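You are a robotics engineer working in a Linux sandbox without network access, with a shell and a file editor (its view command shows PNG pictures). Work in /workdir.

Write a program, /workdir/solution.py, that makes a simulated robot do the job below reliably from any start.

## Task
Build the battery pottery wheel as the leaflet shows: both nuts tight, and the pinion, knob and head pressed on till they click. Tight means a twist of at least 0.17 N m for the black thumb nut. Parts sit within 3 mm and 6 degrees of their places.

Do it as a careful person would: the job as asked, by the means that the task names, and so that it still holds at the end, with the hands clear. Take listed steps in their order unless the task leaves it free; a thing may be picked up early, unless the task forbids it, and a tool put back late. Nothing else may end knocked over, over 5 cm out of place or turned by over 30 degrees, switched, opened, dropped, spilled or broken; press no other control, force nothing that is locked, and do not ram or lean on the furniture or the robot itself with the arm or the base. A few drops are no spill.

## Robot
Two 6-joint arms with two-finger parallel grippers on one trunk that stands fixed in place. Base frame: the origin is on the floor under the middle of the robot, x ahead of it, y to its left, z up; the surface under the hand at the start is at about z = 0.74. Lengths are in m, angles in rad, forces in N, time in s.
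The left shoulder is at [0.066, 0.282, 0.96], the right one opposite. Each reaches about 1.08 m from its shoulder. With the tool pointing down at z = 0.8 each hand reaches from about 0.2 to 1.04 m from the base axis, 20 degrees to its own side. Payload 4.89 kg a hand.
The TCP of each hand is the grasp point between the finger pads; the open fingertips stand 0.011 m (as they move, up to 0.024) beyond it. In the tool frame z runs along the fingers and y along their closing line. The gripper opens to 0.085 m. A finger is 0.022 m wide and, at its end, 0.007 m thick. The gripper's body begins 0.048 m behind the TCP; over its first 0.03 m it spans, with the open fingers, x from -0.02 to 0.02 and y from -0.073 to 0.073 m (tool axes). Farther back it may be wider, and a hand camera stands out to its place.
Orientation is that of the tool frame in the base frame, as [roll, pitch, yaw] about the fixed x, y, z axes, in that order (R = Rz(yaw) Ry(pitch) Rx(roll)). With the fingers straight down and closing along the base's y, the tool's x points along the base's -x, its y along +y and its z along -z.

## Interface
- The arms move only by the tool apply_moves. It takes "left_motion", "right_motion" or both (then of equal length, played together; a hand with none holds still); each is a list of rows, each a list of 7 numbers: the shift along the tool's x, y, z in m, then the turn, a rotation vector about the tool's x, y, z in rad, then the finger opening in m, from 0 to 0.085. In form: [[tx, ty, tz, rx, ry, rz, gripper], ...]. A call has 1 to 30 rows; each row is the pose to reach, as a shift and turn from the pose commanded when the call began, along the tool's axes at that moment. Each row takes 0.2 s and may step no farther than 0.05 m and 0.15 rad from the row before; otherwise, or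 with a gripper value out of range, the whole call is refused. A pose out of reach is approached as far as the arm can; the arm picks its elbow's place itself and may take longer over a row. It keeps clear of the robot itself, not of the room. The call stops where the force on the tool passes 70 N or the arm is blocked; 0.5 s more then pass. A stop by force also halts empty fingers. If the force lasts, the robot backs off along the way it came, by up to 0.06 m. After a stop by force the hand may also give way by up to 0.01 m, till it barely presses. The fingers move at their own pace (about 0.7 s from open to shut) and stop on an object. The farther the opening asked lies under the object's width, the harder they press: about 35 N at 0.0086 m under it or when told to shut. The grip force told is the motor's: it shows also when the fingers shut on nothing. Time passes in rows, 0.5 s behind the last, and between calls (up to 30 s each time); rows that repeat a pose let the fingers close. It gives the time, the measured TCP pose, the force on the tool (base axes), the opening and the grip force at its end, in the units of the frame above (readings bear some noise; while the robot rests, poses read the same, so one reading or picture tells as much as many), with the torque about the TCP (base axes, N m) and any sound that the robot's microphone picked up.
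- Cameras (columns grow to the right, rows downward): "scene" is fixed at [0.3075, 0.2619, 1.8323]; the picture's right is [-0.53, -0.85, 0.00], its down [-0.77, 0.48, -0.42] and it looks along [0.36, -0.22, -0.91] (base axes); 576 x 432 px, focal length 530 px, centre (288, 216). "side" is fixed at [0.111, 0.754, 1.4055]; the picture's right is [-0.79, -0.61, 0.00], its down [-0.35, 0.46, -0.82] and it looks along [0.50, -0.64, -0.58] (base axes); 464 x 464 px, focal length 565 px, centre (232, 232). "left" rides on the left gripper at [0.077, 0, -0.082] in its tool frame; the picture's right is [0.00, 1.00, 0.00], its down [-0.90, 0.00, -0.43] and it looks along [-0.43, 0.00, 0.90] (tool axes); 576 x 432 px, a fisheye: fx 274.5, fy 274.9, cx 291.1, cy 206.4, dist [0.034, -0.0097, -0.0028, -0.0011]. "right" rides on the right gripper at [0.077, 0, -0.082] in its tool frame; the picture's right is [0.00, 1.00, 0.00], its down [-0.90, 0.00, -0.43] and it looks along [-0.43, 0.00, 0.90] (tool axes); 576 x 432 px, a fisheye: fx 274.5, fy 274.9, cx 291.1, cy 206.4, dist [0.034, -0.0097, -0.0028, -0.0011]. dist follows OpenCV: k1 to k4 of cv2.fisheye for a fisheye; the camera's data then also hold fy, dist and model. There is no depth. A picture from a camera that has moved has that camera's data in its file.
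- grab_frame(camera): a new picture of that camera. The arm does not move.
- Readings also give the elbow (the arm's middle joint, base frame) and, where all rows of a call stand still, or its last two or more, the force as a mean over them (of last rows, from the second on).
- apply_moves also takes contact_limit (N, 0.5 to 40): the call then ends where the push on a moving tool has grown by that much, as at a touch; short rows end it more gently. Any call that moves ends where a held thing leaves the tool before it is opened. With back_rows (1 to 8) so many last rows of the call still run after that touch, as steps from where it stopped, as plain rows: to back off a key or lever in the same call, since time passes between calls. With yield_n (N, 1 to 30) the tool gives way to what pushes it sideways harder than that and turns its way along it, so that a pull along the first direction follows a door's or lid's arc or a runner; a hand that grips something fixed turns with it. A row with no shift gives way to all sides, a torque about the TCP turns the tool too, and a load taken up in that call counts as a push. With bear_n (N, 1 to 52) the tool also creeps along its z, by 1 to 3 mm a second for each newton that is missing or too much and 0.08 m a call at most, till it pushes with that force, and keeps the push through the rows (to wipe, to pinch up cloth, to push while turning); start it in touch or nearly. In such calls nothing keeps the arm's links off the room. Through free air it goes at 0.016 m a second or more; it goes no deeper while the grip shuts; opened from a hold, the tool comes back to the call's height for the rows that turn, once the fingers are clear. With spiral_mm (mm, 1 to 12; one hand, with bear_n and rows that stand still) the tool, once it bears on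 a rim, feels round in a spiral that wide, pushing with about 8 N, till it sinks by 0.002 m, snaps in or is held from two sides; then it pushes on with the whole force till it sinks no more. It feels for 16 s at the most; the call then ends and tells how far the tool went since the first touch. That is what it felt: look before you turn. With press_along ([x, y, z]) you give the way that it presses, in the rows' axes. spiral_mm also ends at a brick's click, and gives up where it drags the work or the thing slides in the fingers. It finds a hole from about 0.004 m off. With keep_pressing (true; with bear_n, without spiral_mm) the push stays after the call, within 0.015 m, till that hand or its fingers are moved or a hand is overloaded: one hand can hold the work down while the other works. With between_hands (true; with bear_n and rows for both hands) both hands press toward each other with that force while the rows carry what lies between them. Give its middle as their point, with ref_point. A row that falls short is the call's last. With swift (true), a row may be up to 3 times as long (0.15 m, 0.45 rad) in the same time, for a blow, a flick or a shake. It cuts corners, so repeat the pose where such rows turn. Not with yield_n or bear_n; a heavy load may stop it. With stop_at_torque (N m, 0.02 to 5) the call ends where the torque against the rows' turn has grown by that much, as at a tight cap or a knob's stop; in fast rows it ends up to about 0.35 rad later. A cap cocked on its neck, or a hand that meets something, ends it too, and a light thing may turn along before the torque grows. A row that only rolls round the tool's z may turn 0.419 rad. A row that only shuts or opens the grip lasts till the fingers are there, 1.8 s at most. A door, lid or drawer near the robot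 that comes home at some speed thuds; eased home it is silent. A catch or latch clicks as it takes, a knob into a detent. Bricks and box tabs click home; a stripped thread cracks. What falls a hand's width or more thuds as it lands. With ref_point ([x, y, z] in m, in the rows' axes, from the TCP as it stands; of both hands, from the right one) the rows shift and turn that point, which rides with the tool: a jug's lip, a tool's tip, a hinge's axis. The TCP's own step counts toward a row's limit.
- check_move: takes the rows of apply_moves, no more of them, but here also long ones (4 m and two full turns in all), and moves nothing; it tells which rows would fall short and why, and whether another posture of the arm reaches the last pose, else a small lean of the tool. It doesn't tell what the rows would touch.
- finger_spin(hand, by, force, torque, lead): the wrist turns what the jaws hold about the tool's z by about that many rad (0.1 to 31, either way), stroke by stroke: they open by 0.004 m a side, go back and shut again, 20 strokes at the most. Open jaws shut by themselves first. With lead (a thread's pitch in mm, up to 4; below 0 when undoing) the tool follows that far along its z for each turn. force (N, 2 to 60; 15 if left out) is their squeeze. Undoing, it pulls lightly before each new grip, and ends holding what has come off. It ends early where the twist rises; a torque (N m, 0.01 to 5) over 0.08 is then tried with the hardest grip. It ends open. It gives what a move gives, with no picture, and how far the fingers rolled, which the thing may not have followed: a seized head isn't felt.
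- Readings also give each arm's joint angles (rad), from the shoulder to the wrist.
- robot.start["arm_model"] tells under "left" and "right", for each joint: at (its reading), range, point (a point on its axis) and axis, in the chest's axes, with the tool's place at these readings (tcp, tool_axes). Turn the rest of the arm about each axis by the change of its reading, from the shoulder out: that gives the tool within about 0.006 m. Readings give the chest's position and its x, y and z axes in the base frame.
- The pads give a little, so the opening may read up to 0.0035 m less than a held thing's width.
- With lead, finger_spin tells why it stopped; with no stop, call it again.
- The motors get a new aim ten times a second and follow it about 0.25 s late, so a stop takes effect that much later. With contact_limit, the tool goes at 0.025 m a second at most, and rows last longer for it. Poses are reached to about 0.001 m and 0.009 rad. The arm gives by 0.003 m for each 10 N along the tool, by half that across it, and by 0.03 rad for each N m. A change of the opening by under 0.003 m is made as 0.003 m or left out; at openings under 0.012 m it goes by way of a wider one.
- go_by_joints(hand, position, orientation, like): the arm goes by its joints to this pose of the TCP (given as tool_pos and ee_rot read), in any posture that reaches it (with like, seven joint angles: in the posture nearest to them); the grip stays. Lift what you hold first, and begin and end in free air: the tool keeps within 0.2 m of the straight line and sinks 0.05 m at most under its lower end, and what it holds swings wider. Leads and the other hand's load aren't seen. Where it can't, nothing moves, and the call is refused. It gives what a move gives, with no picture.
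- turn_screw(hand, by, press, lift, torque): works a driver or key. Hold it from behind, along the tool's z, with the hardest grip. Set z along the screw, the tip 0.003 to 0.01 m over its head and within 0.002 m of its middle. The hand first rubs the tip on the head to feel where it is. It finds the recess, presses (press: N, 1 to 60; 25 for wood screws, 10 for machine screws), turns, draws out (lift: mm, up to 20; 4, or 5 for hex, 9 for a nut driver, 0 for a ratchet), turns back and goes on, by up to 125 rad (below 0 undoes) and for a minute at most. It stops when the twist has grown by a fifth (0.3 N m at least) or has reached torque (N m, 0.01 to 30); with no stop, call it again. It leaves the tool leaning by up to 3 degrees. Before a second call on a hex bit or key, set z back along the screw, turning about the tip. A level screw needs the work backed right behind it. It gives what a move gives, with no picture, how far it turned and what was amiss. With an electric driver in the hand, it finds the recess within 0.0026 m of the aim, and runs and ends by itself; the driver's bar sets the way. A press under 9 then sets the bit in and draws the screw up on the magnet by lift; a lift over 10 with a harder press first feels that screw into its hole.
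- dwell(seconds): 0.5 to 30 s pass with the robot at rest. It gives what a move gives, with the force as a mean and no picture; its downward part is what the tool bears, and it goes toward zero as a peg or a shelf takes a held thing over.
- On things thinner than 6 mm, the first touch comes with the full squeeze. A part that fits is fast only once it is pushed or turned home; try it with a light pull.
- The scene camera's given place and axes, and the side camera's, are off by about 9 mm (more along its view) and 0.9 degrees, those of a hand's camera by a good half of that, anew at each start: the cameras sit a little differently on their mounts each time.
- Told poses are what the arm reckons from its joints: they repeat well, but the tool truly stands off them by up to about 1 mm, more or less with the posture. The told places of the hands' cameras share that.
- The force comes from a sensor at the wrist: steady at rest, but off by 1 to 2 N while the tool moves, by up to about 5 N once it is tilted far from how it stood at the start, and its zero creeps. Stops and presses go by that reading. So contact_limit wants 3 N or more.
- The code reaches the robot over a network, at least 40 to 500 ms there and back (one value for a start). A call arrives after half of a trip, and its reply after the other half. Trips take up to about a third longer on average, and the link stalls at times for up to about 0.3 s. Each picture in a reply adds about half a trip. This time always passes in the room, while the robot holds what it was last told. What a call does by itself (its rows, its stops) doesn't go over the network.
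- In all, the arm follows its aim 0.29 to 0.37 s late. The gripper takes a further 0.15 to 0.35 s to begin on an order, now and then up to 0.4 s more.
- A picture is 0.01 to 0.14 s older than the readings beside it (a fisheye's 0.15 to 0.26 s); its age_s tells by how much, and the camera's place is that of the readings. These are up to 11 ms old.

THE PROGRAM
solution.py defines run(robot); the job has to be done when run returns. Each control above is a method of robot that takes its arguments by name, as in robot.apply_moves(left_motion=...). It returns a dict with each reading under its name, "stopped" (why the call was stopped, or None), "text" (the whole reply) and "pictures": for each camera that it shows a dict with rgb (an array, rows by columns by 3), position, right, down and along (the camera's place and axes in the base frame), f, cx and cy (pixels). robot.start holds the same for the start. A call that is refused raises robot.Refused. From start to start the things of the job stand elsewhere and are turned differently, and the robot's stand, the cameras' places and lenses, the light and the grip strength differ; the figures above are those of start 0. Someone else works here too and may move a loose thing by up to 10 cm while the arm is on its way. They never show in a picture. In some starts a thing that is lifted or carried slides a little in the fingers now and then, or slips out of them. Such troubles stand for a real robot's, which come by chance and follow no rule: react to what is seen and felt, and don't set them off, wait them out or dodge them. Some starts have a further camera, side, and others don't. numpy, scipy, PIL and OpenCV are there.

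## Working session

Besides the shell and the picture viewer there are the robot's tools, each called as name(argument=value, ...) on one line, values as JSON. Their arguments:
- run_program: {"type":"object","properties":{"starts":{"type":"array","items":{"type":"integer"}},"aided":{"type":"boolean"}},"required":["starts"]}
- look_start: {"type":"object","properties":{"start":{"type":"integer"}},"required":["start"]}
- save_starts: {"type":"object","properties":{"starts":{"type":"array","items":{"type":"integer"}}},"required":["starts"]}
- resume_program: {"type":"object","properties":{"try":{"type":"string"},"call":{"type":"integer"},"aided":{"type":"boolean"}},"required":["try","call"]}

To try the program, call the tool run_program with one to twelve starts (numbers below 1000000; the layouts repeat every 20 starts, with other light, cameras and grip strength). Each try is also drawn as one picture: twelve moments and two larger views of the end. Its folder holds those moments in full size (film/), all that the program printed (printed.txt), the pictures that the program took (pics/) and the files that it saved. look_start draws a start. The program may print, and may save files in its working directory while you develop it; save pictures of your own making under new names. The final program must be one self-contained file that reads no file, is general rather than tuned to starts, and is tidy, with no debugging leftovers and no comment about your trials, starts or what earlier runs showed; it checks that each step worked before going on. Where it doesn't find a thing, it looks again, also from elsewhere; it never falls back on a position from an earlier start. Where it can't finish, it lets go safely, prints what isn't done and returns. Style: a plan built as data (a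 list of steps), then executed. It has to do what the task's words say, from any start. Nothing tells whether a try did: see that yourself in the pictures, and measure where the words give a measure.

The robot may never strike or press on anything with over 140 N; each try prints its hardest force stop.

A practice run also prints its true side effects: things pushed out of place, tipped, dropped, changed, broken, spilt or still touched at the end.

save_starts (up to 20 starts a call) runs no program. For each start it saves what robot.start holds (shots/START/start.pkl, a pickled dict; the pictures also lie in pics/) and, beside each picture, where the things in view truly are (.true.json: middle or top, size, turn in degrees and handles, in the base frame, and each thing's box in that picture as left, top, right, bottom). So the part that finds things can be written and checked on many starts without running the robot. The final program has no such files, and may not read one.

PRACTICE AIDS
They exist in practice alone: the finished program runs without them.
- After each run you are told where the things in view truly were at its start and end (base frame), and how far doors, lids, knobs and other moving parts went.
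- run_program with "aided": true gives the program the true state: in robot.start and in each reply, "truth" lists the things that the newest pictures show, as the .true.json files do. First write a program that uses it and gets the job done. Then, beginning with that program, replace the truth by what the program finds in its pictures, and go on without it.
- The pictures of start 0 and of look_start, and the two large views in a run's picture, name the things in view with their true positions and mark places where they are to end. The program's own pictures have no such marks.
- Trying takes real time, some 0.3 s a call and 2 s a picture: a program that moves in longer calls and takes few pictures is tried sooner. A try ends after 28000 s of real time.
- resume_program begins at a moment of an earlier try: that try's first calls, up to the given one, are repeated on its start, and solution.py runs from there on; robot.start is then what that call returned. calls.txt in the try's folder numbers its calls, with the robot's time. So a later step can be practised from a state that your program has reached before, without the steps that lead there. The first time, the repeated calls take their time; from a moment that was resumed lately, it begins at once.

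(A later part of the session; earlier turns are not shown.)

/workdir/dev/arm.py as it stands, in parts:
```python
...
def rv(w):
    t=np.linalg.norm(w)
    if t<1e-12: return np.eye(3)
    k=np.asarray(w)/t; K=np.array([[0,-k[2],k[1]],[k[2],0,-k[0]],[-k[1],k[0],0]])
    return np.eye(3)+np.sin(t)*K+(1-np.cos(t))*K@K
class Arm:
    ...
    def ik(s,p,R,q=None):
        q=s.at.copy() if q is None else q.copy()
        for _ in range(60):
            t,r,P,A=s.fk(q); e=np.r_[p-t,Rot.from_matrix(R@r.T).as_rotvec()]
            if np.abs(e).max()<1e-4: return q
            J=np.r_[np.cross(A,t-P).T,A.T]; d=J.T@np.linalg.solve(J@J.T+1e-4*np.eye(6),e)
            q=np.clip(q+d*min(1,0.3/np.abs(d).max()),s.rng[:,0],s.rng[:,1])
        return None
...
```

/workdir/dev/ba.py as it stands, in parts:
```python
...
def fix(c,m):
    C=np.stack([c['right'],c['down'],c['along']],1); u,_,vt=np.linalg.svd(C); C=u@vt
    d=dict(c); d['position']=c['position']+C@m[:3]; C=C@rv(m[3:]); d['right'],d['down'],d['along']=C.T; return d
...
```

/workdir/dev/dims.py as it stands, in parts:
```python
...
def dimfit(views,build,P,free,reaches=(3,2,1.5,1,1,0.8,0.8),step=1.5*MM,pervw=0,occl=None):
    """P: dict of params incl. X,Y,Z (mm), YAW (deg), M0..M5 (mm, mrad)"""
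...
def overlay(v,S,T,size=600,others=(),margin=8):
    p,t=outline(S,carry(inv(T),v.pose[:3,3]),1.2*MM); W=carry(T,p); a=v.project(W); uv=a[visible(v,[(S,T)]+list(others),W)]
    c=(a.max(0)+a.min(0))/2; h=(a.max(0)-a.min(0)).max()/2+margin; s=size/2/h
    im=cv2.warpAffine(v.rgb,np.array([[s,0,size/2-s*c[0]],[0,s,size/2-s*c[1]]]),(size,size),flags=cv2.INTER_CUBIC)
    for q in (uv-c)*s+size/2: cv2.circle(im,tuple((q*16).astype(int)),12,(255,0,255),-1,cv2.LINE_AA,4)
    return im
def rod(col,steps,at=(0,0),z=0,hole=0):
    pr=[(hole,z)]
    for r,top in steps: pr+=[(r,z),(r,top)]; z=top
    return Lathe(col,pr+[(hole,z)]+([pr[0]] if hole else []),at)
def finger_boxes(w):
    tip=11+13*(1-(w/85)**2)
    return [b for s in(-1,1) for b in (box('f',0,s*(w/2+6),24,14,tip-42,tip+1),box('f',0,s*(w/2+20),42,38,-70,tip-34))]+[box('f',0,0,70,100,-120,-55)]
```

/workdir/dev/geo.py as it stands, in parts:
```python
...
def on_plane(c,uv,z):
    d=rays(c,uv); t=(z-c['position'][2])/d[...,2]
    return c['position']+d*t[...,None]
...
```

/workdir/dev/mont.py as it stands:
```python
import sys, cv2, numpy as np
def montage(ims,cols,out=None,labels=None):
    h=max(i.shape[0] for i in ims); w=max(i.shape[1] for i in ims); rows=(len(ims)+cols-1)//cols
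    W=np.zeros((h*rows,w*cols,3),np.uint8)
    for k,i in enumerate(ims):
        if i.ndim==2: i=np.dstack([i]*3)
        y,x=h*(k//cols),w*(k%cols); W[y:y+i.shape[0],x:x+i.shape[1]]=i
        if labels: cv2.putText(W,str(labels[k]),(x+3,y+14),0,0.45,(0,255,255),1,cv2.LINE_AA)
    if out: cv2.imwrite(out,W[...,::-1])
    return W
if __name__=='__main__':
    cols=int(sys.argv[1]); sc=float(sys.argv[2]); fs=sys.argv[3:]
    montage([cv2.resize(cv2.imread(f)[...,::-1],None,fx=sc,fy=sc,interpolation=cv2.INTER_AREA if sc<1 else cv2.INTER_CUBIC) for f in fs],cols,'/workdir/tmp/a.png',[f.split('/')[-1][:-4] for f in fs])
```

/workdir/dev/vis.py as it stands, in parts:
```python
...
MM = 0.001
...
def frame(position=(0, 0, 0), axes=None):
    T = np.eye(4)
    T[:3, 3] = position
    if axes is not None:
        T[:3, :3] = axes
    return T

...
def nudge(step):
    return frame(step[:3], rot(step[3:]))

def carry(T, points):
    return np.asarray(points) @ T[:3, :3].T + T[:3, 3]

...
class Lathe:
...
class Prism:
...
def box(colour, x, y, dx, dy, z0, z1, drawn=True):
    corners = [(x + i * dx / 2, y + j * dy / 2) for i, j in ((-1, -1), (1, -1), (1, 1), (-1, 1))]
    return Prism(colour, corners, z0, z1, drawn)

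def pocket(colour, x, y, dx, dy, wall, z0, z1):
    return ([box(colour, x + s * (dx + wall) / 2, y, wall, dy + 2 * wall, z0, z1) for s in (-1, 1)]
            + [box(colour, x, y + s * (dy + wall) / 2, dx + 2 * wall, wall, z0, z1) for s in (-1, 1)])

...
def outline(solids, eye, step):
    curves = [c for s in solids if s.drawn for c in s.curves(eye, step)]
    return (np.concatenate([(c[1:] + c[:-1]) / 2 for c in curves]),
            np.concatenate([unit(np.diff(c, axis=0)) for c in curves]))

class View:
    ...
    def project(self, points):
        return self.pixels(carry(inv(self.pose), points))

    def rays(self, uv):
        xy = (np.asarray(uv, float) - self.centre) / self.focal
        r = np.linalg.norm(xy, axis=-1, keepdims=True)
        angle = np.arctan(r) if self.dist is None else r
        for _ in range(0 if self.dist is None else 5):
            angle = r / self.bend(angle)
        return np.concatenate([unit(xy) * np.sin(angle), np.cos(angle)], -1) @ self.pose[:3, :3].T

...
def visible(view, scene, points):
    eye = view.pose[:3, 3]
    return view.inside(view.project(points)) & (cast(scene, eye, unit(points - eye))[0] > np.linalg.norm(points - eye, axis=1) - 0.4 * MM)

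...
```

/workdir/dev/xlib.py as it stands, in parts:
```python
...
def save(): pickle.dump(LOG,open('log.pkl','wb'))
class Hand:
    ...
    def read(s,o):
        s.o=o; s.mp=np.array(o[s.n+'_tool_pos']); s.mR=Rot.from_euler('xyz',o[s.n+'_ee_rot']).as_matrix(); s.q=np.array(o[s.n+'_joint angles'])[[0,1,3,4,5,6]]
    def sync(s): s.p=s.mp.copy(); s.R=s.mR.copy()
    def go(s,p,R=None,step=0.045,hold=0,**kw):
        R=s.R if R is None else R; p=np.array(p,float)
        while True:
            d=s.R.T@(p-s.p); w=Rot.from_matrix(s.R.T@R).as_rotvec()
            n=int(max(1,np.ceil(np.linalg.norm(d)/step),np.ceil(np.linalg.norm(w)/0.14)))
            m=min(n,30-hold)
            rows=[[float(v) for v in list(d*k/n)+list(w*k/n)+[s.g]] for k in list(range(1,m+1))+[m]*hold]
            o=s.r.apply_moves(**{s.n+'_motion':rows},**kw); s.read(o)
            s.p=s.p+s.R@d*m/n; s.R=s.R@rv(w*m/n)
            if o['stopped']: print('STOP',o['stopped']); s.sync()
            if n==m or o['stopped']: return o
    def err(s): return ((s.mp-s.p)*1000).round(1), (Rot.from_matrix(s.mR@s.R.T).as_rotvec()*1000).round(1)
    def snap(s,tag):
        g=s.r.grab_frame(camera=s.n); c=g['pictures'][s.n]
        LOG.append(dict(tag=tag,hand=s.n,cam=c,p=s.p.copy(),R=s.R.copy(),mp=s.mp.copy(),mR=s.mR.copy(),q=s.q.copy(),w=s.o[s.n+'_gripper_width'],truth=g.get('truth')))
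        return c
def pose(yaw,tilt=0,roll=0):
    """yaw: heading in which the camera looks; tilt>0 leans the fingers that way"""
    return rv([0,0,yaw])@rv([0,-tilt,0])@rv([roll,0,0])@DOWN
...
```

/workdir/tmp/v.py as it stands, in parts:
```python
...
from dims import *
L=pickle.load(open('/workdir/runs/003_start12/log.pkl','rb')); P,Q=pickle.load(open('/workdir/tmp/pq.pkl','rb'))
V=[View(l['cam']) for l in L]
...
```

View /workdir/tmp/a.png

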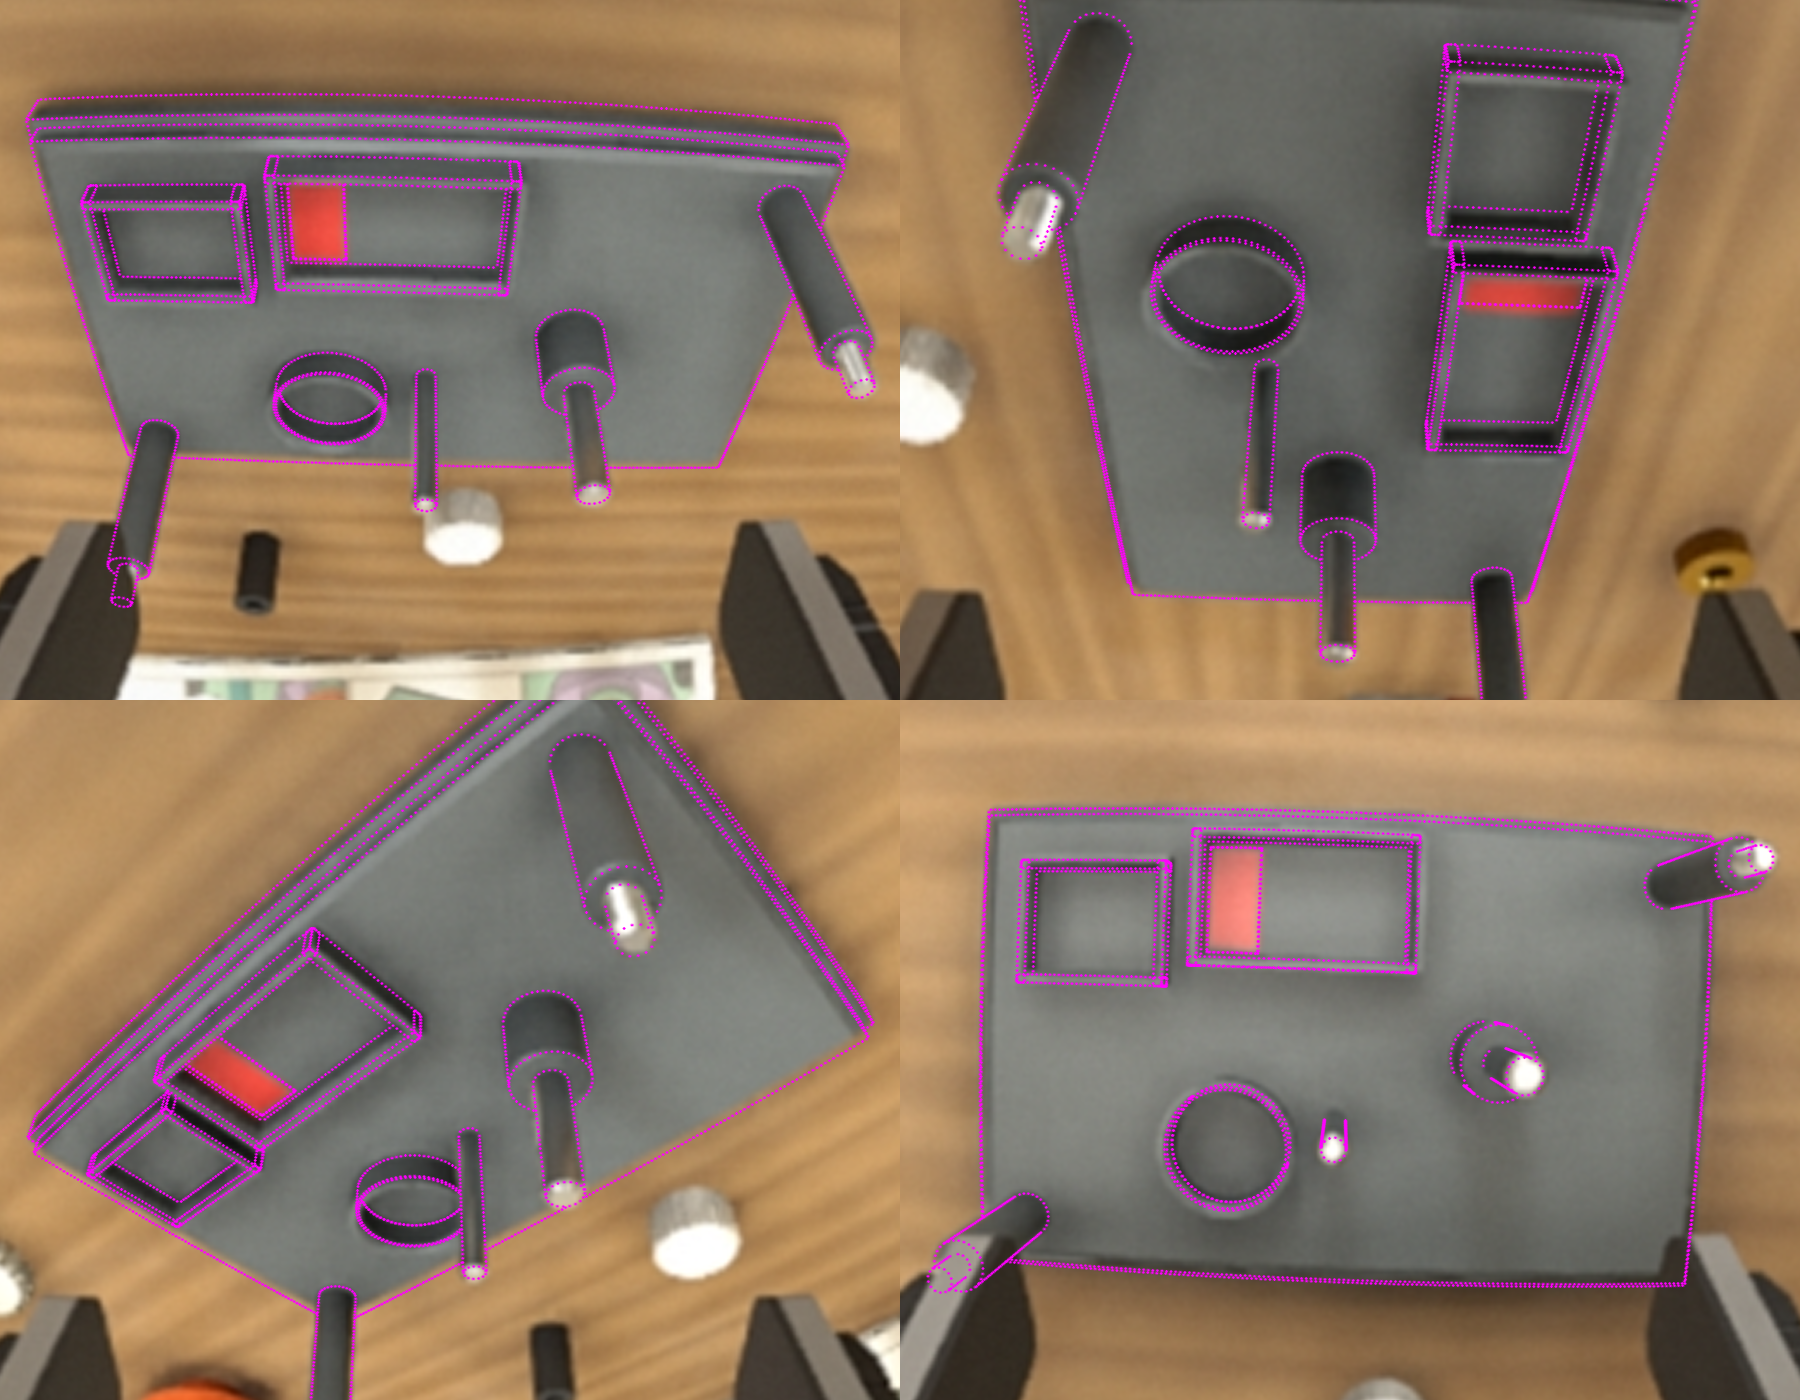

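```bash
cd /workdir; python3 - <<'E'
s=open('dev/xlib.py').read()
s=s.replace("            if n==m or","            elif np.linalg.norm(s.mp-s.p)>0.004 and 'bear_n' not in kw: print('SHORT',s.mp,s.p,o['text'][:200]); s.sync(); return o\n            if n==m or")
open('dev/xlib.py','w').write(s)
import sys; sys.path.insert(0,'dev')
from ba import *
L=pickle.load(open('runs/003_start12/log.pkl','rb')); m=np.load('tmp/m12l.npy')
c=fix(L[22]['cam'],m); hp=on_plane(c,np.array([120+(1420-1224)/1.8,60+(908-486)/1.8]),0.756); print(hp)
E
cat > solution.py <<'E'
import sys; sys.path.insert(0,'/workdir/dev')
from xlib import *
def run(robot):
    L=Hand(robot,'left'); R=Hand(robot,'right'); d=np.radians
    def visit(H,p,Rm,tag):
        if H.arm.ik(p,Rm,H.q) is None: print('unreach',tag); return
        H.go(p,Rm); H.snap(tag)
    C=rv([0,0,d(-92)]); c0=np.array([0.747,0.117,0.74]); w=lambda x,y,z:c0+C@[x,y,z]
    R.go([0.5,-0.35,1.0])
    L.go(w(0,0,0.14),pose(0))
    for (x,y),yaw,t in (((0,0.01),0,0),((0,0),0,25),((0.01,0),-50,20),((0.02,0),-92,0),((0,0),-92,25),((0,0),-140,10),((0,0),-40,-20),((-0.02,0),45,20),((-0.02,0),88,0),((0,0),88,25),((0,0),130,15),((0,-0.01),120,-20)):
        visit(L,w(x,y,0.092),pose(d(yaw),d(t)),'ch')
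    L.go(L.p+[0,0,0.05],pose(d(60))); L.go([0.5,0.4,1.0],pose(0))
    R.go(w(0.02,0,0.14),pose(0))
    for (x,y),yaw,t in (((0,0),0,0),((0,0),-60,15),((0,0),45,25),((0,0),100,10)):
        visit(R,w(x,y,0.092),pose(d(yaw),d(t)),'ch')
    hp=np.array([0.80,-0.045,0.75])
    for yaw,t in ((60,0),(50,35),(-30,40),(-30,-15)):
        visit(R,hp+[0,0,0.085],pose(d(yaw),d(t)),'head')
    save()
    spot=np.array([0.60,-0.13,0.80])
    R.go(R.p+[-0.05,0,0.05],pose(0)); R.go(spot+[0,0,0.08])
    for g in (0.085,0.06,0.04,0.02,0.0):
        R.g=g; R.go(spot-[0,0,0.03],hold=3); R.snap(f'open {g}')
        o=R.go(spot-[0,0,0.06],contact_limit=4,step=0.005)
        print(g,o['right_gripper_width'],R.mp,o['right_force'],o['clock'])
        o=robot.dwell(seconds=0.5); print('   ',o['right_tool_pos'],o['right_force'])
        R.go(spot-[0,0,0.03]); print(R.err())
    save()
E
```

```text
[ 0.80893067 -0.06714989  0.756     ]
```

```bash
cd /workdir; sed -i 's/hp=np.array(\[0.80,-0.045,0.75\])/hp=np.array([0.805,-0.067,0.75])/' solution.py
```

```text
(no output)
```

run_program(starts=[12])

```text
start 12: the program ran to its end; ended at 109 s after 72 calls; force stops 0; side effects: none; picture: runs/005_start12/film.png
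truly, at the start (base frame, m): wheel chassis middle [0.747, 0.117, 0.776], turned -92.0 degrees; battery pack middle [0.723, 0.31, 0.749], turned 173.0 degrees; blue speed control middle [0.664, 0.369, 0.77], turned -95.0 degrees; motor middle [0.57, 0.043, 0.758], turned 62.0 degrees; black spacer sleeve middle [0.874, 0.053, 0.754], turned 141.0 degrees; brass thrust bearing middle [0.634, 0.208, 0.744], turned 1.0 degrees; yellow idler gear middle [0.576, 0.11, 0.748], turned -11.0 degrees; spindle gear middle [0.701, -0.066, 0.763], turned 35.0 degrees; green wheel cover middle [0.841, 0.469, 0.775], turned -137.0 degrees; purple slip pan middle [0.851, -0.22, 0.753], turned 127.0 degrees; teal guide post middle [0.61, -0.321, 0.771], turned 9.0 degrees; teal guide arm middle [0.685, -0.181, 0.747], turned -104.0 degrees; red pinion middle [0.593, 0.278, 0.748], turned 107.0 degrees; black thumb nut middle [0.572, 0.217, 0.746], turned 161.0 degrees; black thumb nut middle [0.664, -0.276, 0.746], turned -63.0 degrees; white speed knob middle [0.852, 0.128, 0.748], turned -30.0 degrees
truly, at the end (base frame, m): wheel chassis middle [0.747, 0.117, 0.776], turned -92.0 degrees; battery pack middle [0.723, 0.31, 0.749], turned 173.0 degrees; blue speed control middle [0.664, 0.369, 0.77], turned -95.0 degrees; motor middle [0.57, 0.043, 0.758], turned 62.0 degrees; black spacer sleeve middle [0.874, 0.053, 0.754], turned 141.0 degrees; brass thrust bearing middle [0.634, 0.208, 0.744], turned 1.0 degrees; yellow idler gear middle [0.576, 0.11, 0.748], turned -11.0 degrees; spindle gear middle [0.701, -0.066, 0.763], turned 35.0 degrees; green wheel cover middle [0.841, 0.469, 0.775], turned -137.0 degrees; purple slip pan middle [0.851, -0.22, 0.753], turned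 127.0 degrees; teal guide post middle [0.61, -0.321, 0.771], turned 9.0 degrees; teal guide arm middle [0.685, -0.181, 0.747], turned -104.0 degrees; red pinion middle [0.593, 0.278, 0.748], turned 107.0 degrees; black thumb nut middle [0.572, 0.217, 0.746], turned 161.0 degrees; black thumb nut middle [0.664, -0.276, 0.746], turned -63.0 degrees; white speed knob middle [0.852, 0.128, 0.748], turned -30.0 degrees
STOP stopped in row 7 (right hand): the force on the tool changed by as much as was asked; the commanded pose now lies on the row's line, as far along as the tool got
0.085 0.0853 [ 0.6002 -0.1301  0.7513] [-0.6, 0.6, 0.6] 78.9
    [0.6001, -0.1302, 0.7513] [0.2, 0.2, 0.8]
(array([-0.5,  0.4, -0.1]), array([ 2.,  1., -0.]))
STOP stopped in row 5 (right hand): the force on the tool changed by as much as was asked; the commanded pose now lies on the row's line, as far along as the tool got
0.06 0.0605 [ 0.5993 -0.1295  0.7592] [0.3, 0.9, 1.1] 85.7
    [0.5993, -0.1296, 0.7592] [0.0, 0.9, 0.7]
(array([ 0.3, -0.1, -0.1]), array([ 2.,  0., -0.]))
STOP stopped in row 4 (right hand): the force on the tool changed by as much as was asked; the commanded pose now lies on the row's line, as far along as the tool got
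0.04 0.0405 [ 0.6004 -0.1298  0.7631] [0.4, 0.6, 1.2] 92.6
    [0.6004, -0.1298, 0.7631] [0.0, 0.3, 0.9]
(array([ 0.2,  0. , -0.5]), array([0., 0., 0.]))
STOP stopped in row 3 (right hand): the force on the tool changed by as much as was asked; the commanded pose now lies on the row's line, as far along as the tool got
0.02 0.0205 [ 0.6002 -0.1303  0.7645] [0.3, 0.7, 0.7] 99.3
    [0.6001, -0.1304, 0.7645] [0.3, 0.2, -0.3]
(array([-0.7,  0.4, -0.2]), array([0., 0., 0.]))
STOP stopped in row 3 (right hand): the force on the tool changed by as much as was asked; the commanded pose now lies on the row's line, as far along as the tool got
0.0 0.0 [ 0.5996 -0.1295  0.7642] [0.2, 1.0, 1.2] 105.9
    [0.5996, -0.1295, 0.7642] [-0.2, 1.1, 0.2]
(array([ 0.1, -0.5, -0.2]), array([0., 0., 0.]))
```

```bash
cd /workdir
sed -i 's/tip=11+13\*(1-(w\/85)\*\*2)/tip=-32.6+np.sqrt(57**2-(w\/2-6.7)**2)/' dev/dims.py
cat > tmp/v.py <<'E'
import os; os.environ['OMP_NUM_THREADS']='1'; os.environ['OPENBLAS_NUM_THREADS']='1'
import sys; sys.path.insert(0,'/workdir/dev')
from dims import *
L=pickle.load(open('/workdir/runs/005_start12/log.pkl','rb')); P,Q=pickle.load(open('/workdir/tmp/pq.pkl','rb'))
V=[View(l['cam']) for l in L]
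for v,l in zip(V,L): v.tool=frame(l['mp'],l['mR'])
occl=lambda v:[(finger_boxes(85),v.tool)]
def chassis(P):
    h=P['h']
    return [box('d',0,0,P['dx'],P['dy'],0,P['h0']),box('d',0,0,P['dx']-2*P['led'],P['dy']-2*P['led'],P['h0'],h),
      *pocket('d',P['bx'],P['by'],P['bdx'],P['bdy'],P['wall'],h,P['bh']),*pocket('d',P['cx'],P['cy'],P['cdx'],P['cdy'],P['wall'],h,P['ch']),
      box('r',P['rx'],P['by'],P['rdx'],P['rdy'],h,h+.2),rod('d',[(P['mr'],P['mh'])],(P['mx'],P['my']),h,P['mi']),
      rod('s',[(P['ir'],P['ih'])],(P['ix'],P['iy']),h),rod('d',[(P['sr'],P['sh']),(P['sr2'],P['sh2'])],(P['sx'],P['sy']),h)]+[rod('d',[(P['pr'],P['ph']),(P['pr2'],P['ph2'])],(s*P['px'],s*P['py']),h) for s in(-1,1)]
Q.update(mr=16.5,mi=14,mh=22,bh=22,ch=21,h=14,h0=8.5,led=3.5,wall=2.5,bdx=50,bdy=28,cdx=32,cdy=26,bx=10,by=-37,cx=62)
Q,S,T,E=dimfit(V[:12],chassis,Q,[k for k in Q if k not in('Z','dx','dy','px','py') and k[0]!='M'],(1.5,1.5,1,1,.8,.8,.8),occl=occl,step=2*MM,pervw=0.2)
print(E.std(0).round(2),E.mean(0).round(2))
ims=[cv2.resize(V[i].rgb,None,fx=1.6,fy=1.6,interpolation=cv2.INTER_CUBIC)[:600] for i in (1,4)]
ims+=[overlay(V[i],S,T,900,occl(V[i]))[150:750] for i in (1,4)]
pickle.dump((P,Q),open('/workdir/tmp/pq.pkl','wb'))
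montage(ims,2,'/workdir/tmp/a.png')
E
time python3 tmp/v.py
```

```text
rms,w [0.43 0.36] X=746.01 Y=118.07 YAW=-92.21 h0=9.71 h=14.61 led=3.79 bx=10.04 by=-36.40 bdx=50.95 bdy=29.04 wall=2.17 bh=22.88 cx=62.29 cy=-29.99 cdx=32.50 cdy=26.02 ch=21.28 rx=28.37 rdx=12.66 rdy=26.20 mr=16.05 mi=13.81 mh=22.59 mx=27.57 my=24.12 ir=2.88 ih=56.36 ix=1.80 iy=17.18 sr=8.84 sh=34.19 sr2=3.84 sh2=64.43 sx=-35.17 sy=0.02 pr=5.83 ph=61.80 pr2=2.97 ph2=71.50
[0.09 0.1  0.1  0.26 0.19 0.28] [-0.11 -0.01 -0.02 -0.06 -0.16 -0.04]
real	0m18.493s
user	0m17.733s
sys	0m0.417s
```

View /workdir/tmp/a.png

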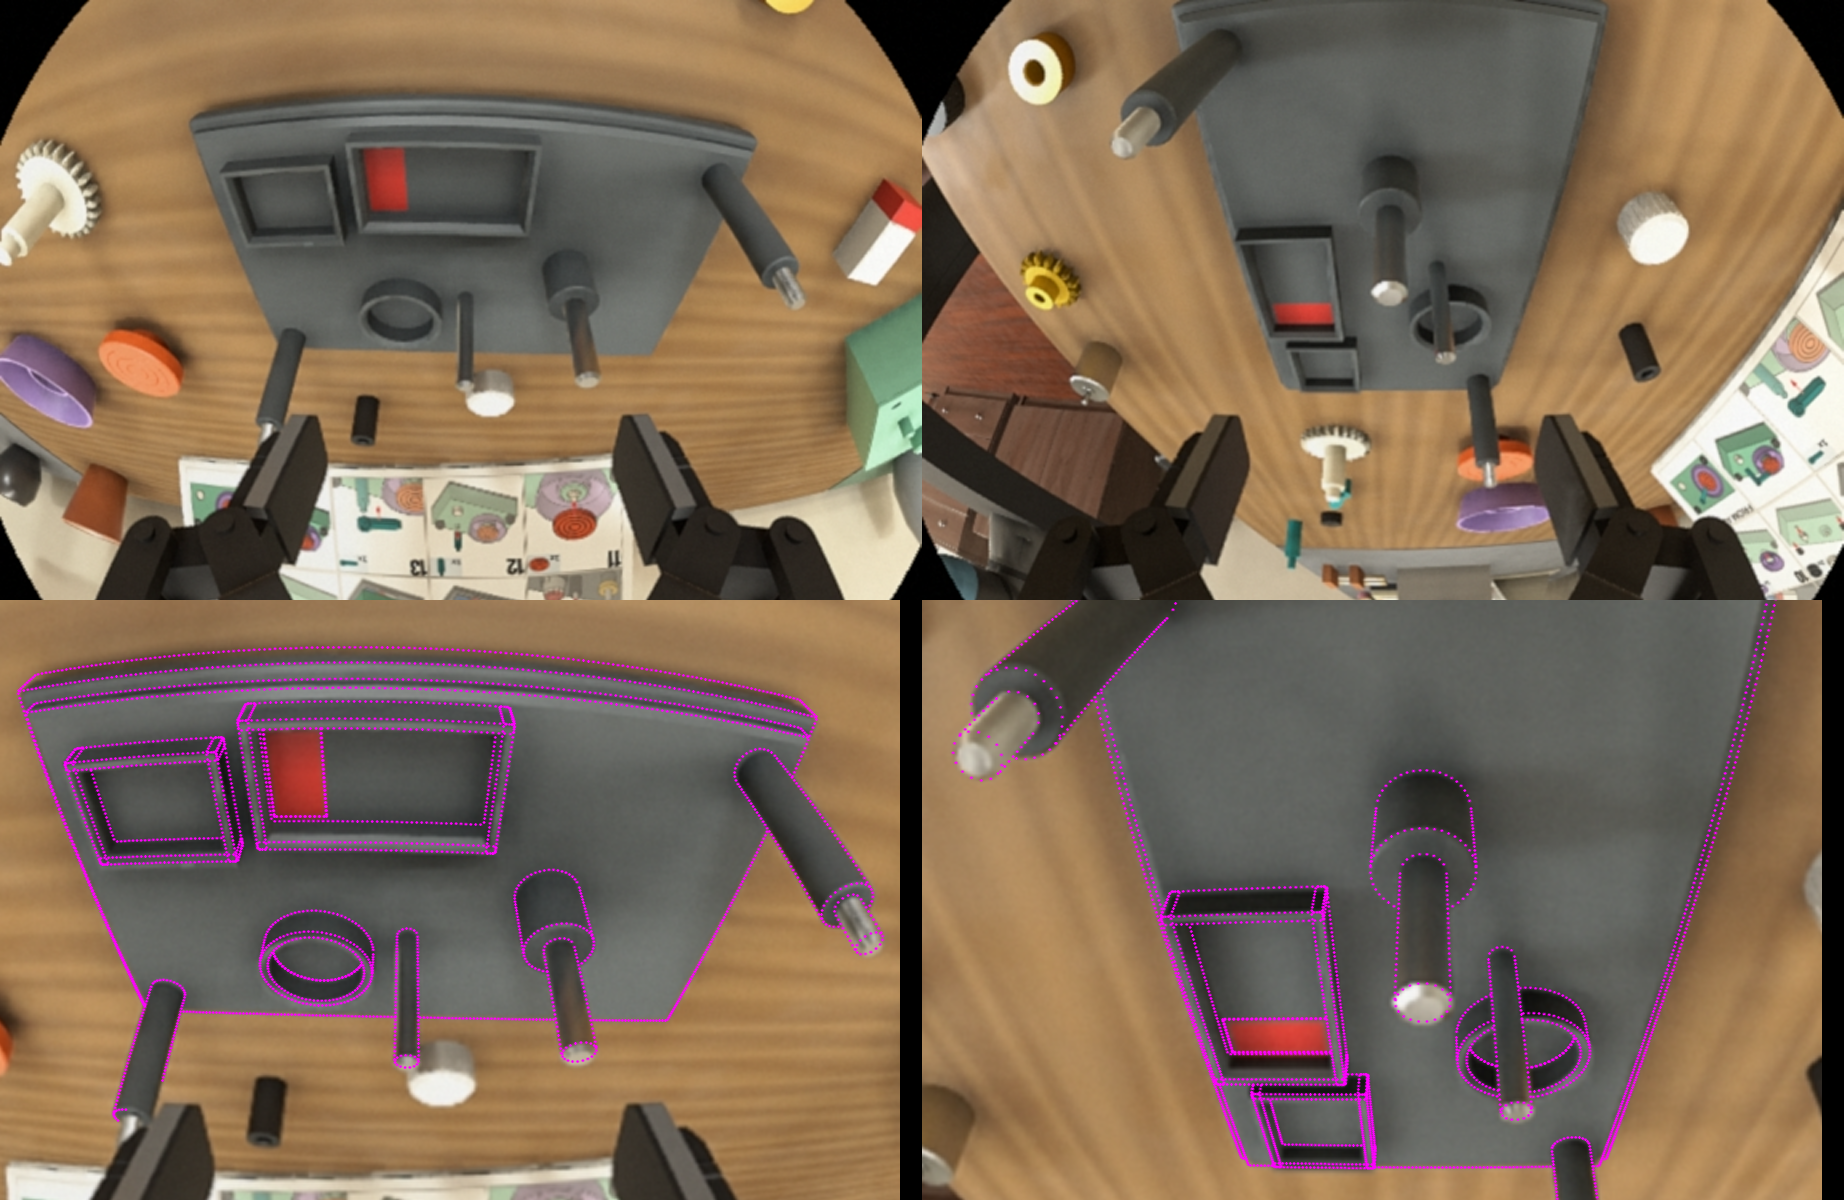

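```bash
cd /workdir; cat > tmp/v2.py <<'E'
import os; os.environ['OMP_NUM_THREADS']='1'; os.environ['OPENBLAS_NUM_THREADS']='1'
import sys; sys.path.insert(0,'/workdir/dev')
from dims import *
exec(open('/workdir/tmp/v.py').read().split('Q.update')[0])
R=dict(Q,X=747,Y=117,M0=-0.5,M1=-1,M2=-4,M3=-3.8,M4=7.4,M5=6.9)
R,S,T,E=dimfit(V[12:18],chassis,R,['X','Y','YAW']+[f'M{i}' for i in range(6)],(8,6,5,4,3,3,2,2,1.5,1,1,.8),occl=occl,step=2*MM)
Ms={'left':{k:P[k] for k in P if k[0]=='M'},'right':{k:R[k] for k in R if k[0]=='M'}}
L4=pickle.load(open('/workdir/runs/004_start12/log.pkl','rb'))+L
ims=[]
def do(name,build,D,yaw=False,xy=None,idx=None):
    ls=[l for l in L4 if l['tag'].startswith(name)][:3] if idx is None else [L4[i] for i in idx]
    vs=[View(l['cam']) for l in ls]
    for v,l in zip(vs,ls): v.tool=frame(l['mp'],l['mR'])
    if xy is None:
        t=min([t for t in ls[0]['truth'] if t['name']==name],key=lambda t:np.linalg.norm(np.array(t['centre'])-ls[0]['p'])); xy=[t['centre'][0]*1000,t['centre'][1]*1000,t['yaw']]
    D=dict(D,X=xy[0],Y=xy[1],YAW=xy[2],Z=739.7,**Ms[ls[0]['hand']]); pose=['X','Y']+['YAW']*yaw
    import io,contextlib
    with contextlib.redirect_stdout(io.StringIO()): D,S,T,E=dimfit(vs,build,D,pose,(5,4,3,2),occl=occl,step=1*MM)
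    print(name,np.round(xy),end=' '); D,S,T,E=dimfit(vs,build,D,pose+[k for k in D if k[0].islower()],(3,2,2,1.5,1.5,1,1,1),occl=occl,step=1*MM)
    ims.append(overlay(vs[1],S,T,360))
c='x'
do('battery pack',lambda P:[box(c,(P['m']-P['dx']/2)/2,0,P['dx']/2+P['m'],P['dy'],0,P['h']),box(c,(P['m']+P['dx']/2)/2,0,P['dx']/2-P['m'],P['dy'],0,P['h'])],dict(dx=48,dy=26,h=18,m=12),True)
do('blue speed control',lambda P:[box(c,0,0,P['dx'],P['dy'],0,P['h']),rod(c,[(P['r'],P['h1']),(P['r2'],P['h2'])],z=P['h'])],dict(dx=30,dy=24,h=18,r=4,h1=50,r2=3,h2=59),True)
do('motor',lambda P:[rod(c,[(P['r'],P['h']),(P['r2'],P['h2'])])],dict(r=13,h=27,r2=2.5,h2=36))
do('black spacer sleeve',lambda P:[rod(c,[(P['r'],P['h'])],hole=P['i'])],dict(r=7.5,h=28,i=3.5),idx=[9,10])
do('brass thrust bearing',lambda P:[rod(c,[(P['r'],P['h'])],hole=P['i'])],dict(r=12,h=9,i=4.5))
do('yellow idler gear',lambda P:[Lathe(c,[(0,0),(16,0),(16,8),(0,8)],drawn=False),rod(c,[(P['r'],P['h'])],z=P['z'],hole=P['i'])],dict(r=8.5,h=16,i=3.5,z=8))
do('red pinion',lambda P:[Lathe(c,[(0,0),(9,0),(9,8),(0,8)],drawn=False),rod(c,[(P['r'],P['h'])],z=8)],dict(r=7.5,h=16))
do('black thumb nut',lambda P:[rod(c,[(P['r'],P['h'])],hole=P['i'])],dict(r=12.5,h=13,i=3.5))
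do('white speed knob',lambda P:[rod(c,[(P['r'],P['h'])])],dict(r=13,h=16),idx=[23,24])
do('spindle gear',lambda P:[Lathe(c,[(0,0),(24,0),(24,8),(0,8)],drawn=False),rod(c,[(P['r'],P['h']),(P['r2'],P['h2'])],z=P['z'])],dict(r=8,h=39,r2=5,h2=47,z=8),idx=[25,26])
do('purple slip pan',lambda P:[Lathe(c,[(P['i'],0),(P['b'],0),(P['r'],P['h']),(P['r']-P['w'],P['h']),(P['f'],P['t']),(P['o'],P['t']),(P['o'],P['hi']),(P['i'],P['hi']),(P['i'],0)])],dict(i=18,b=42,r=50,h=27,w=2.5,f=40,t=2.5,o=20.5,hi=13))
do('teal guide post',lambda P:[rod(c,[(P['r'],P['h']),(P['r2'],P['h2'])])],dict(r=9.5,h=48,r2=5,h2=62))
do('teal guide arm',lambda P:[rod(c,[(P['r'],P['h'])],(P['x'],0),hole=P['i']),Prism(c,[(P['x']+8,-P['w']),(P['x1'],-P['w']),(33,-P['w2']),(33,P['w2']),(P['x1'],P['w']),(P['x']+8,P['w'])],P['z0'],P['z1'])],dict(r=10.5,h=14,x=-22.5,i=5.5,w=6,x1=23,w2=2.5,z0=0,z1=10),True)
do('head',lambda P:[rod(c,[(P['r'],P['h'])],z=P['z'])],dict(r=28,h=18,z=9),xy=[808,-66,0],idx=[-9,-8,-7,-6])
ims.append(overlay(V[17],[],T,360) if 0 else cv2.resize(V[18].rgb[150:330,200:380],(360,360),interpolation=cv2.INTER_CUBIC))
pickle.dump(Ms,open('/workdir/tmp/ms12.pkl','wb'))
montage(ims,5,'/workdir/tmp/a.png')
E
time python3 tmp/v2.py
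```

```text
rms,w [0.52 0.3 ] X=747.67 Y=116.85 YAW=-92.18 M0=-0.38 M1=-0.76 M2=-13.96 M3=-3.57 M4=6.50 M5=3.56
battery pack [723. 310. 173.] rms,w [0.31 0.66] X=722.07 Y=310.64 YAW=172.73 dx=48.22 dy=26.07 h=17.28 m=12.15
blue speed control [664. 369. -95.] rms,w [0.44 0.49] X=663.11 Y=369.41 YAW=-94.11 dx=29.86 dy=23.91 h=21.19 r=4.18 h1=50.34 r2=2.39 h2=59.28
motor [570.  43.  62.] rms,w [0.46 0.47] X=568.95 Y=43.95 r=12.55 h=25.86 r2=1.98 h2=35.45
black spacer sleeve [874.  53. 141.] rms,w [0.25 0.76] X=873.48 Y=53.64 r=7.26 h=27.92 i=3.49
brass thrust bearing [634. 208.   1.] rms,w [0.31 0.67] X=633.20 Y=208.93 r=11.93 h=8.85 i=4.73
yellow idler gear [576. 110. -11.] rms,w [0.31 0.68] X=575.50 Y=110.87 r=8.00 h=16.59 i=3.40 z=8.16
red pinion [593. 278. 107.] rms,w [0.39 0.53] X=592.15 Y=278.02 r=7.22 h=15.78
black thumb nut [572. 217. 161.] rms,w [0.36 0.59] X=571.66 Y=217.41 r=12.57 h=13.08 i=3.32
white speed knob [852. 128. -30.] rms,w [0.32 0.66] X=851.21 Y=128.57 r=13.18 h=14.28
spindle gear [755. -95.  39.] rms,w [0.44 0.5 ] X=755.57 Y=-95.39 r=7.88 h=37.73 r2=4.84 h2=45.65 z=7.97
purple slip pan [ 851. -220.  127.] rms,w [0.26 0.71] X=851.96 Y=-220.90 i=18.58 b=42.97 r=49.95 h=26.76 w=3.26 f=40.59 t=2.87 o=21.66 hi=12.78
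teal guide post [ 610. -321.    9.] rms,w [0.31 0.67] X=610.94 Y=-322.26 r=9.25 h=45.65 r2=4.99 h2=60.45
teal guide arm [ 685. -181. -104.] rms,w [0.28 0.69] X=686.19 Y=-181.75 YAW=-103.62 r=10.45 h=13.72 x=-22.78 i=5.51 w=6.36 x1=22.50 w2=2.04 z0=-0.05 z1=11.63
head [808 -66   0] rms,w [0.69 0.08] X=809.17 Y=-66.62 r=28.02 h=18.36 z=9.11
real	0m4.652s
user	0m4.230s
sys	0m0.412s
```

View /workdir/tmp/a.png

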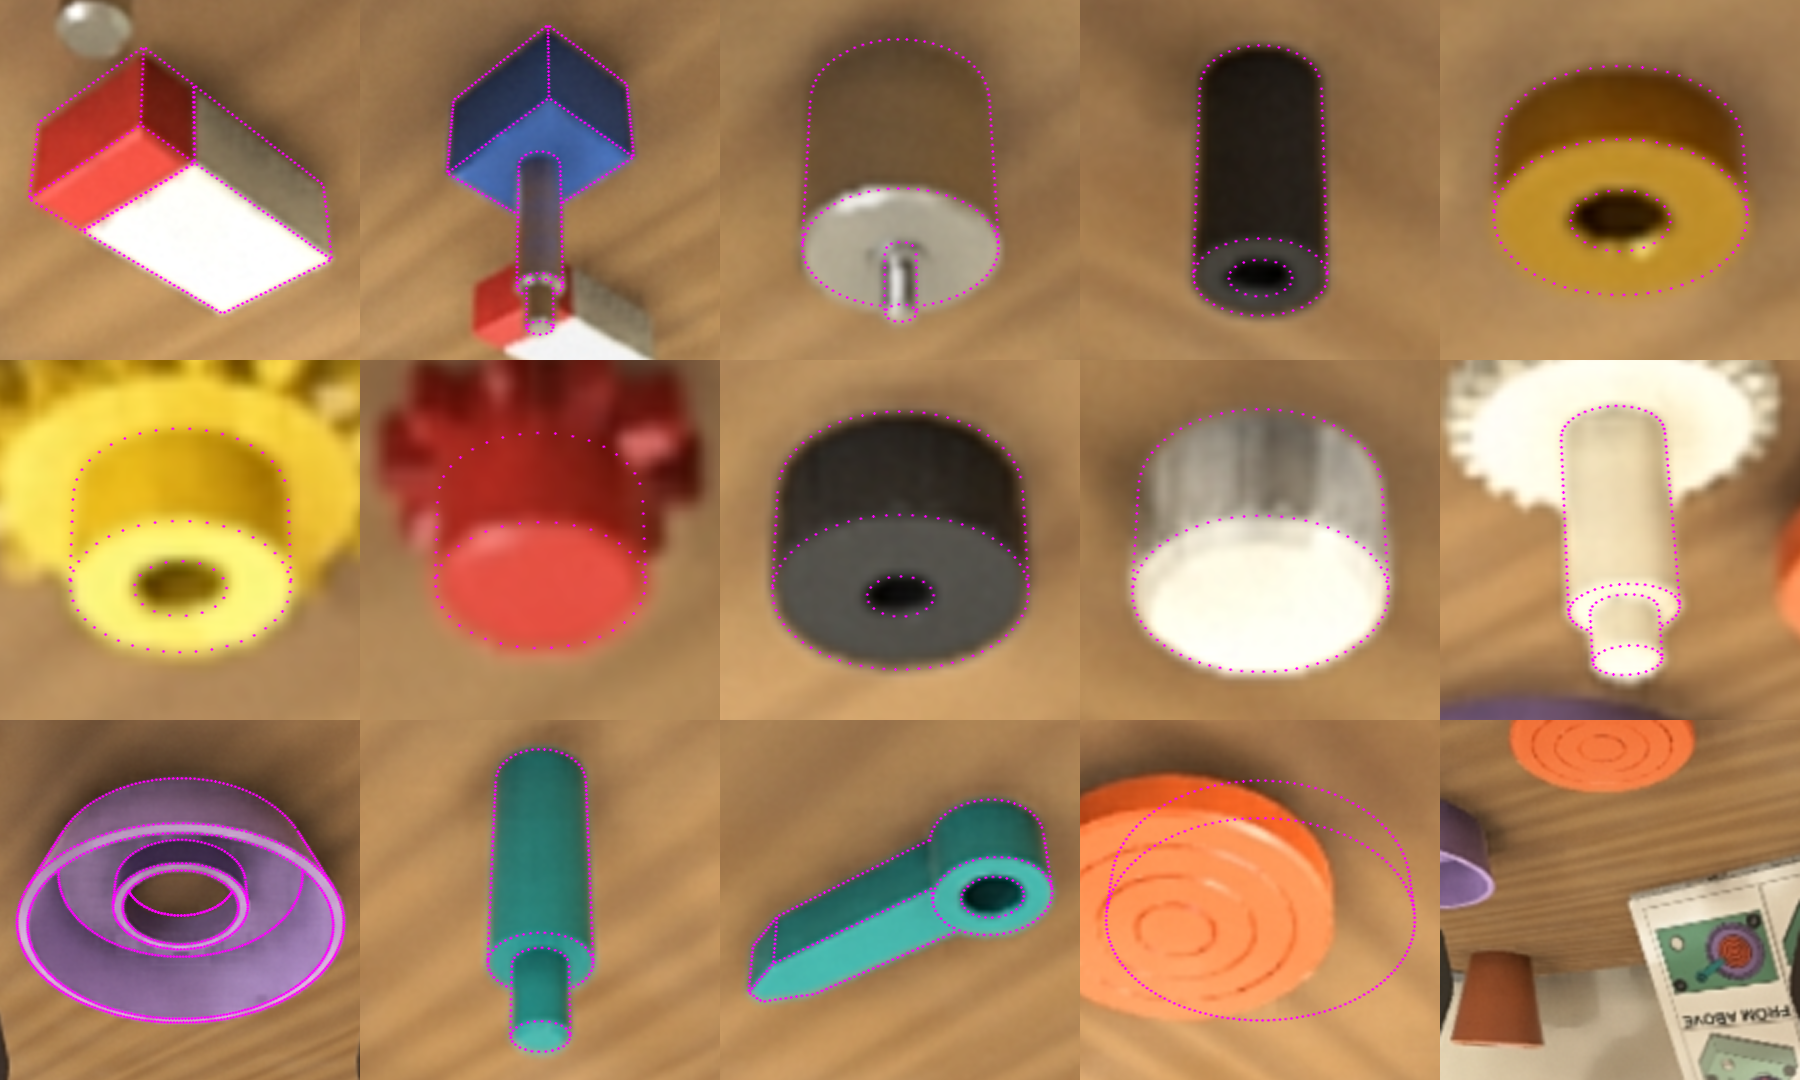

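```bash
cd /workdir; python3 - <<'E'
s=open('tmp/v2.py').read()
a=s.index("do('battery pack'"); 
s=s[:a]+'''
M=nudge(np.array(list(Ms['right'].values()))*MM); v=V[16]; v.pose=v.told@M
h=cv2.cvtColor(v.rgb,cv2.COLOR_RGB2HSV); m=((h[...,0]<12)&(h[...,1]>140)&(h[...,2]>200)).astype(np.uint8); n,lab,st,ce=cv2.connectedComponentsWithStats(m)
d=v.rays(ce[1+np.argmax(st[1:,4])]); p=v.pose[:3,3]+d*(0.756-v.pose[2,3])/d[2]; print(p)
do('head',lambda P:[rod(c,[(P['r'],P['h'])],z=P['z'])],dict(r=28,h=18,z=9),xy=[p[0]*1000,p[1]*1000,0],idx=[-9,-8,-7,-6])
v=V[18]; v.pose=v.told@M
ims.append(cv2.resize(v.rgb[20:220,190:390],(360,360),interpolation=cv2.INTER_CUBIC))
ims=[montage(ims,2)]
for i in (20,22,24):
    v=V[i]; v.pose=v.told@M; w=L[i]['w']*1000; tip=-32.6+np.sqrt(57**2-(w/2-6.7)**2)
    Tt=v.told@inv(frame((0.077,0,-0.0817),np.array([[0,1,0],[-0.9027,0,-0.4303],[-0.4303,0,0.9027]]).T))
    S=[box('f',0,s*(w/2+3.5),22,7,tip-37.5,tip) for s in(-1,1)]
    p,t=outline(S,carry(inv(Tt),v.pose[:3,3]),1.2*MM); W=carry(Tt,p); uv=v.project(W)[visible(v,[(S,Tt)],W)]
    im=cv2.resize((255*(v.rgb/255.)**0.6).astype(np.uint8),None,fx=2,fy=2,interpolation=cv2.INTER_CUBIC)
    for q in uv*2+0.5: cv2.circle(im,tuple((q*16).astype(int)),12,(255,0,255),-1,cv2.LINE_AA,4)
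    ims.append(im[400:,140:1000])
montage(ims,2,'/workdir/tmp/a.png')
'''
open('tmp/v3.py','w').write(s)
E
python3 tmp/v3.py
```

```text
rms,w [0.52 0.3 ] X=747.67 Y=116.85 YAW=-92.18 M0=-0.38 M1=-0.76 M2=-13.96 M3=-3.57 M4=6.50 M5=3.56
[ 0.81699736 -0.07991677  0.756     ]
head [817. -80.   0.] rms,w [0.36 0.62] X=817.24 Y=-79.70 r=27.78 h=20.86 z=12.78
```

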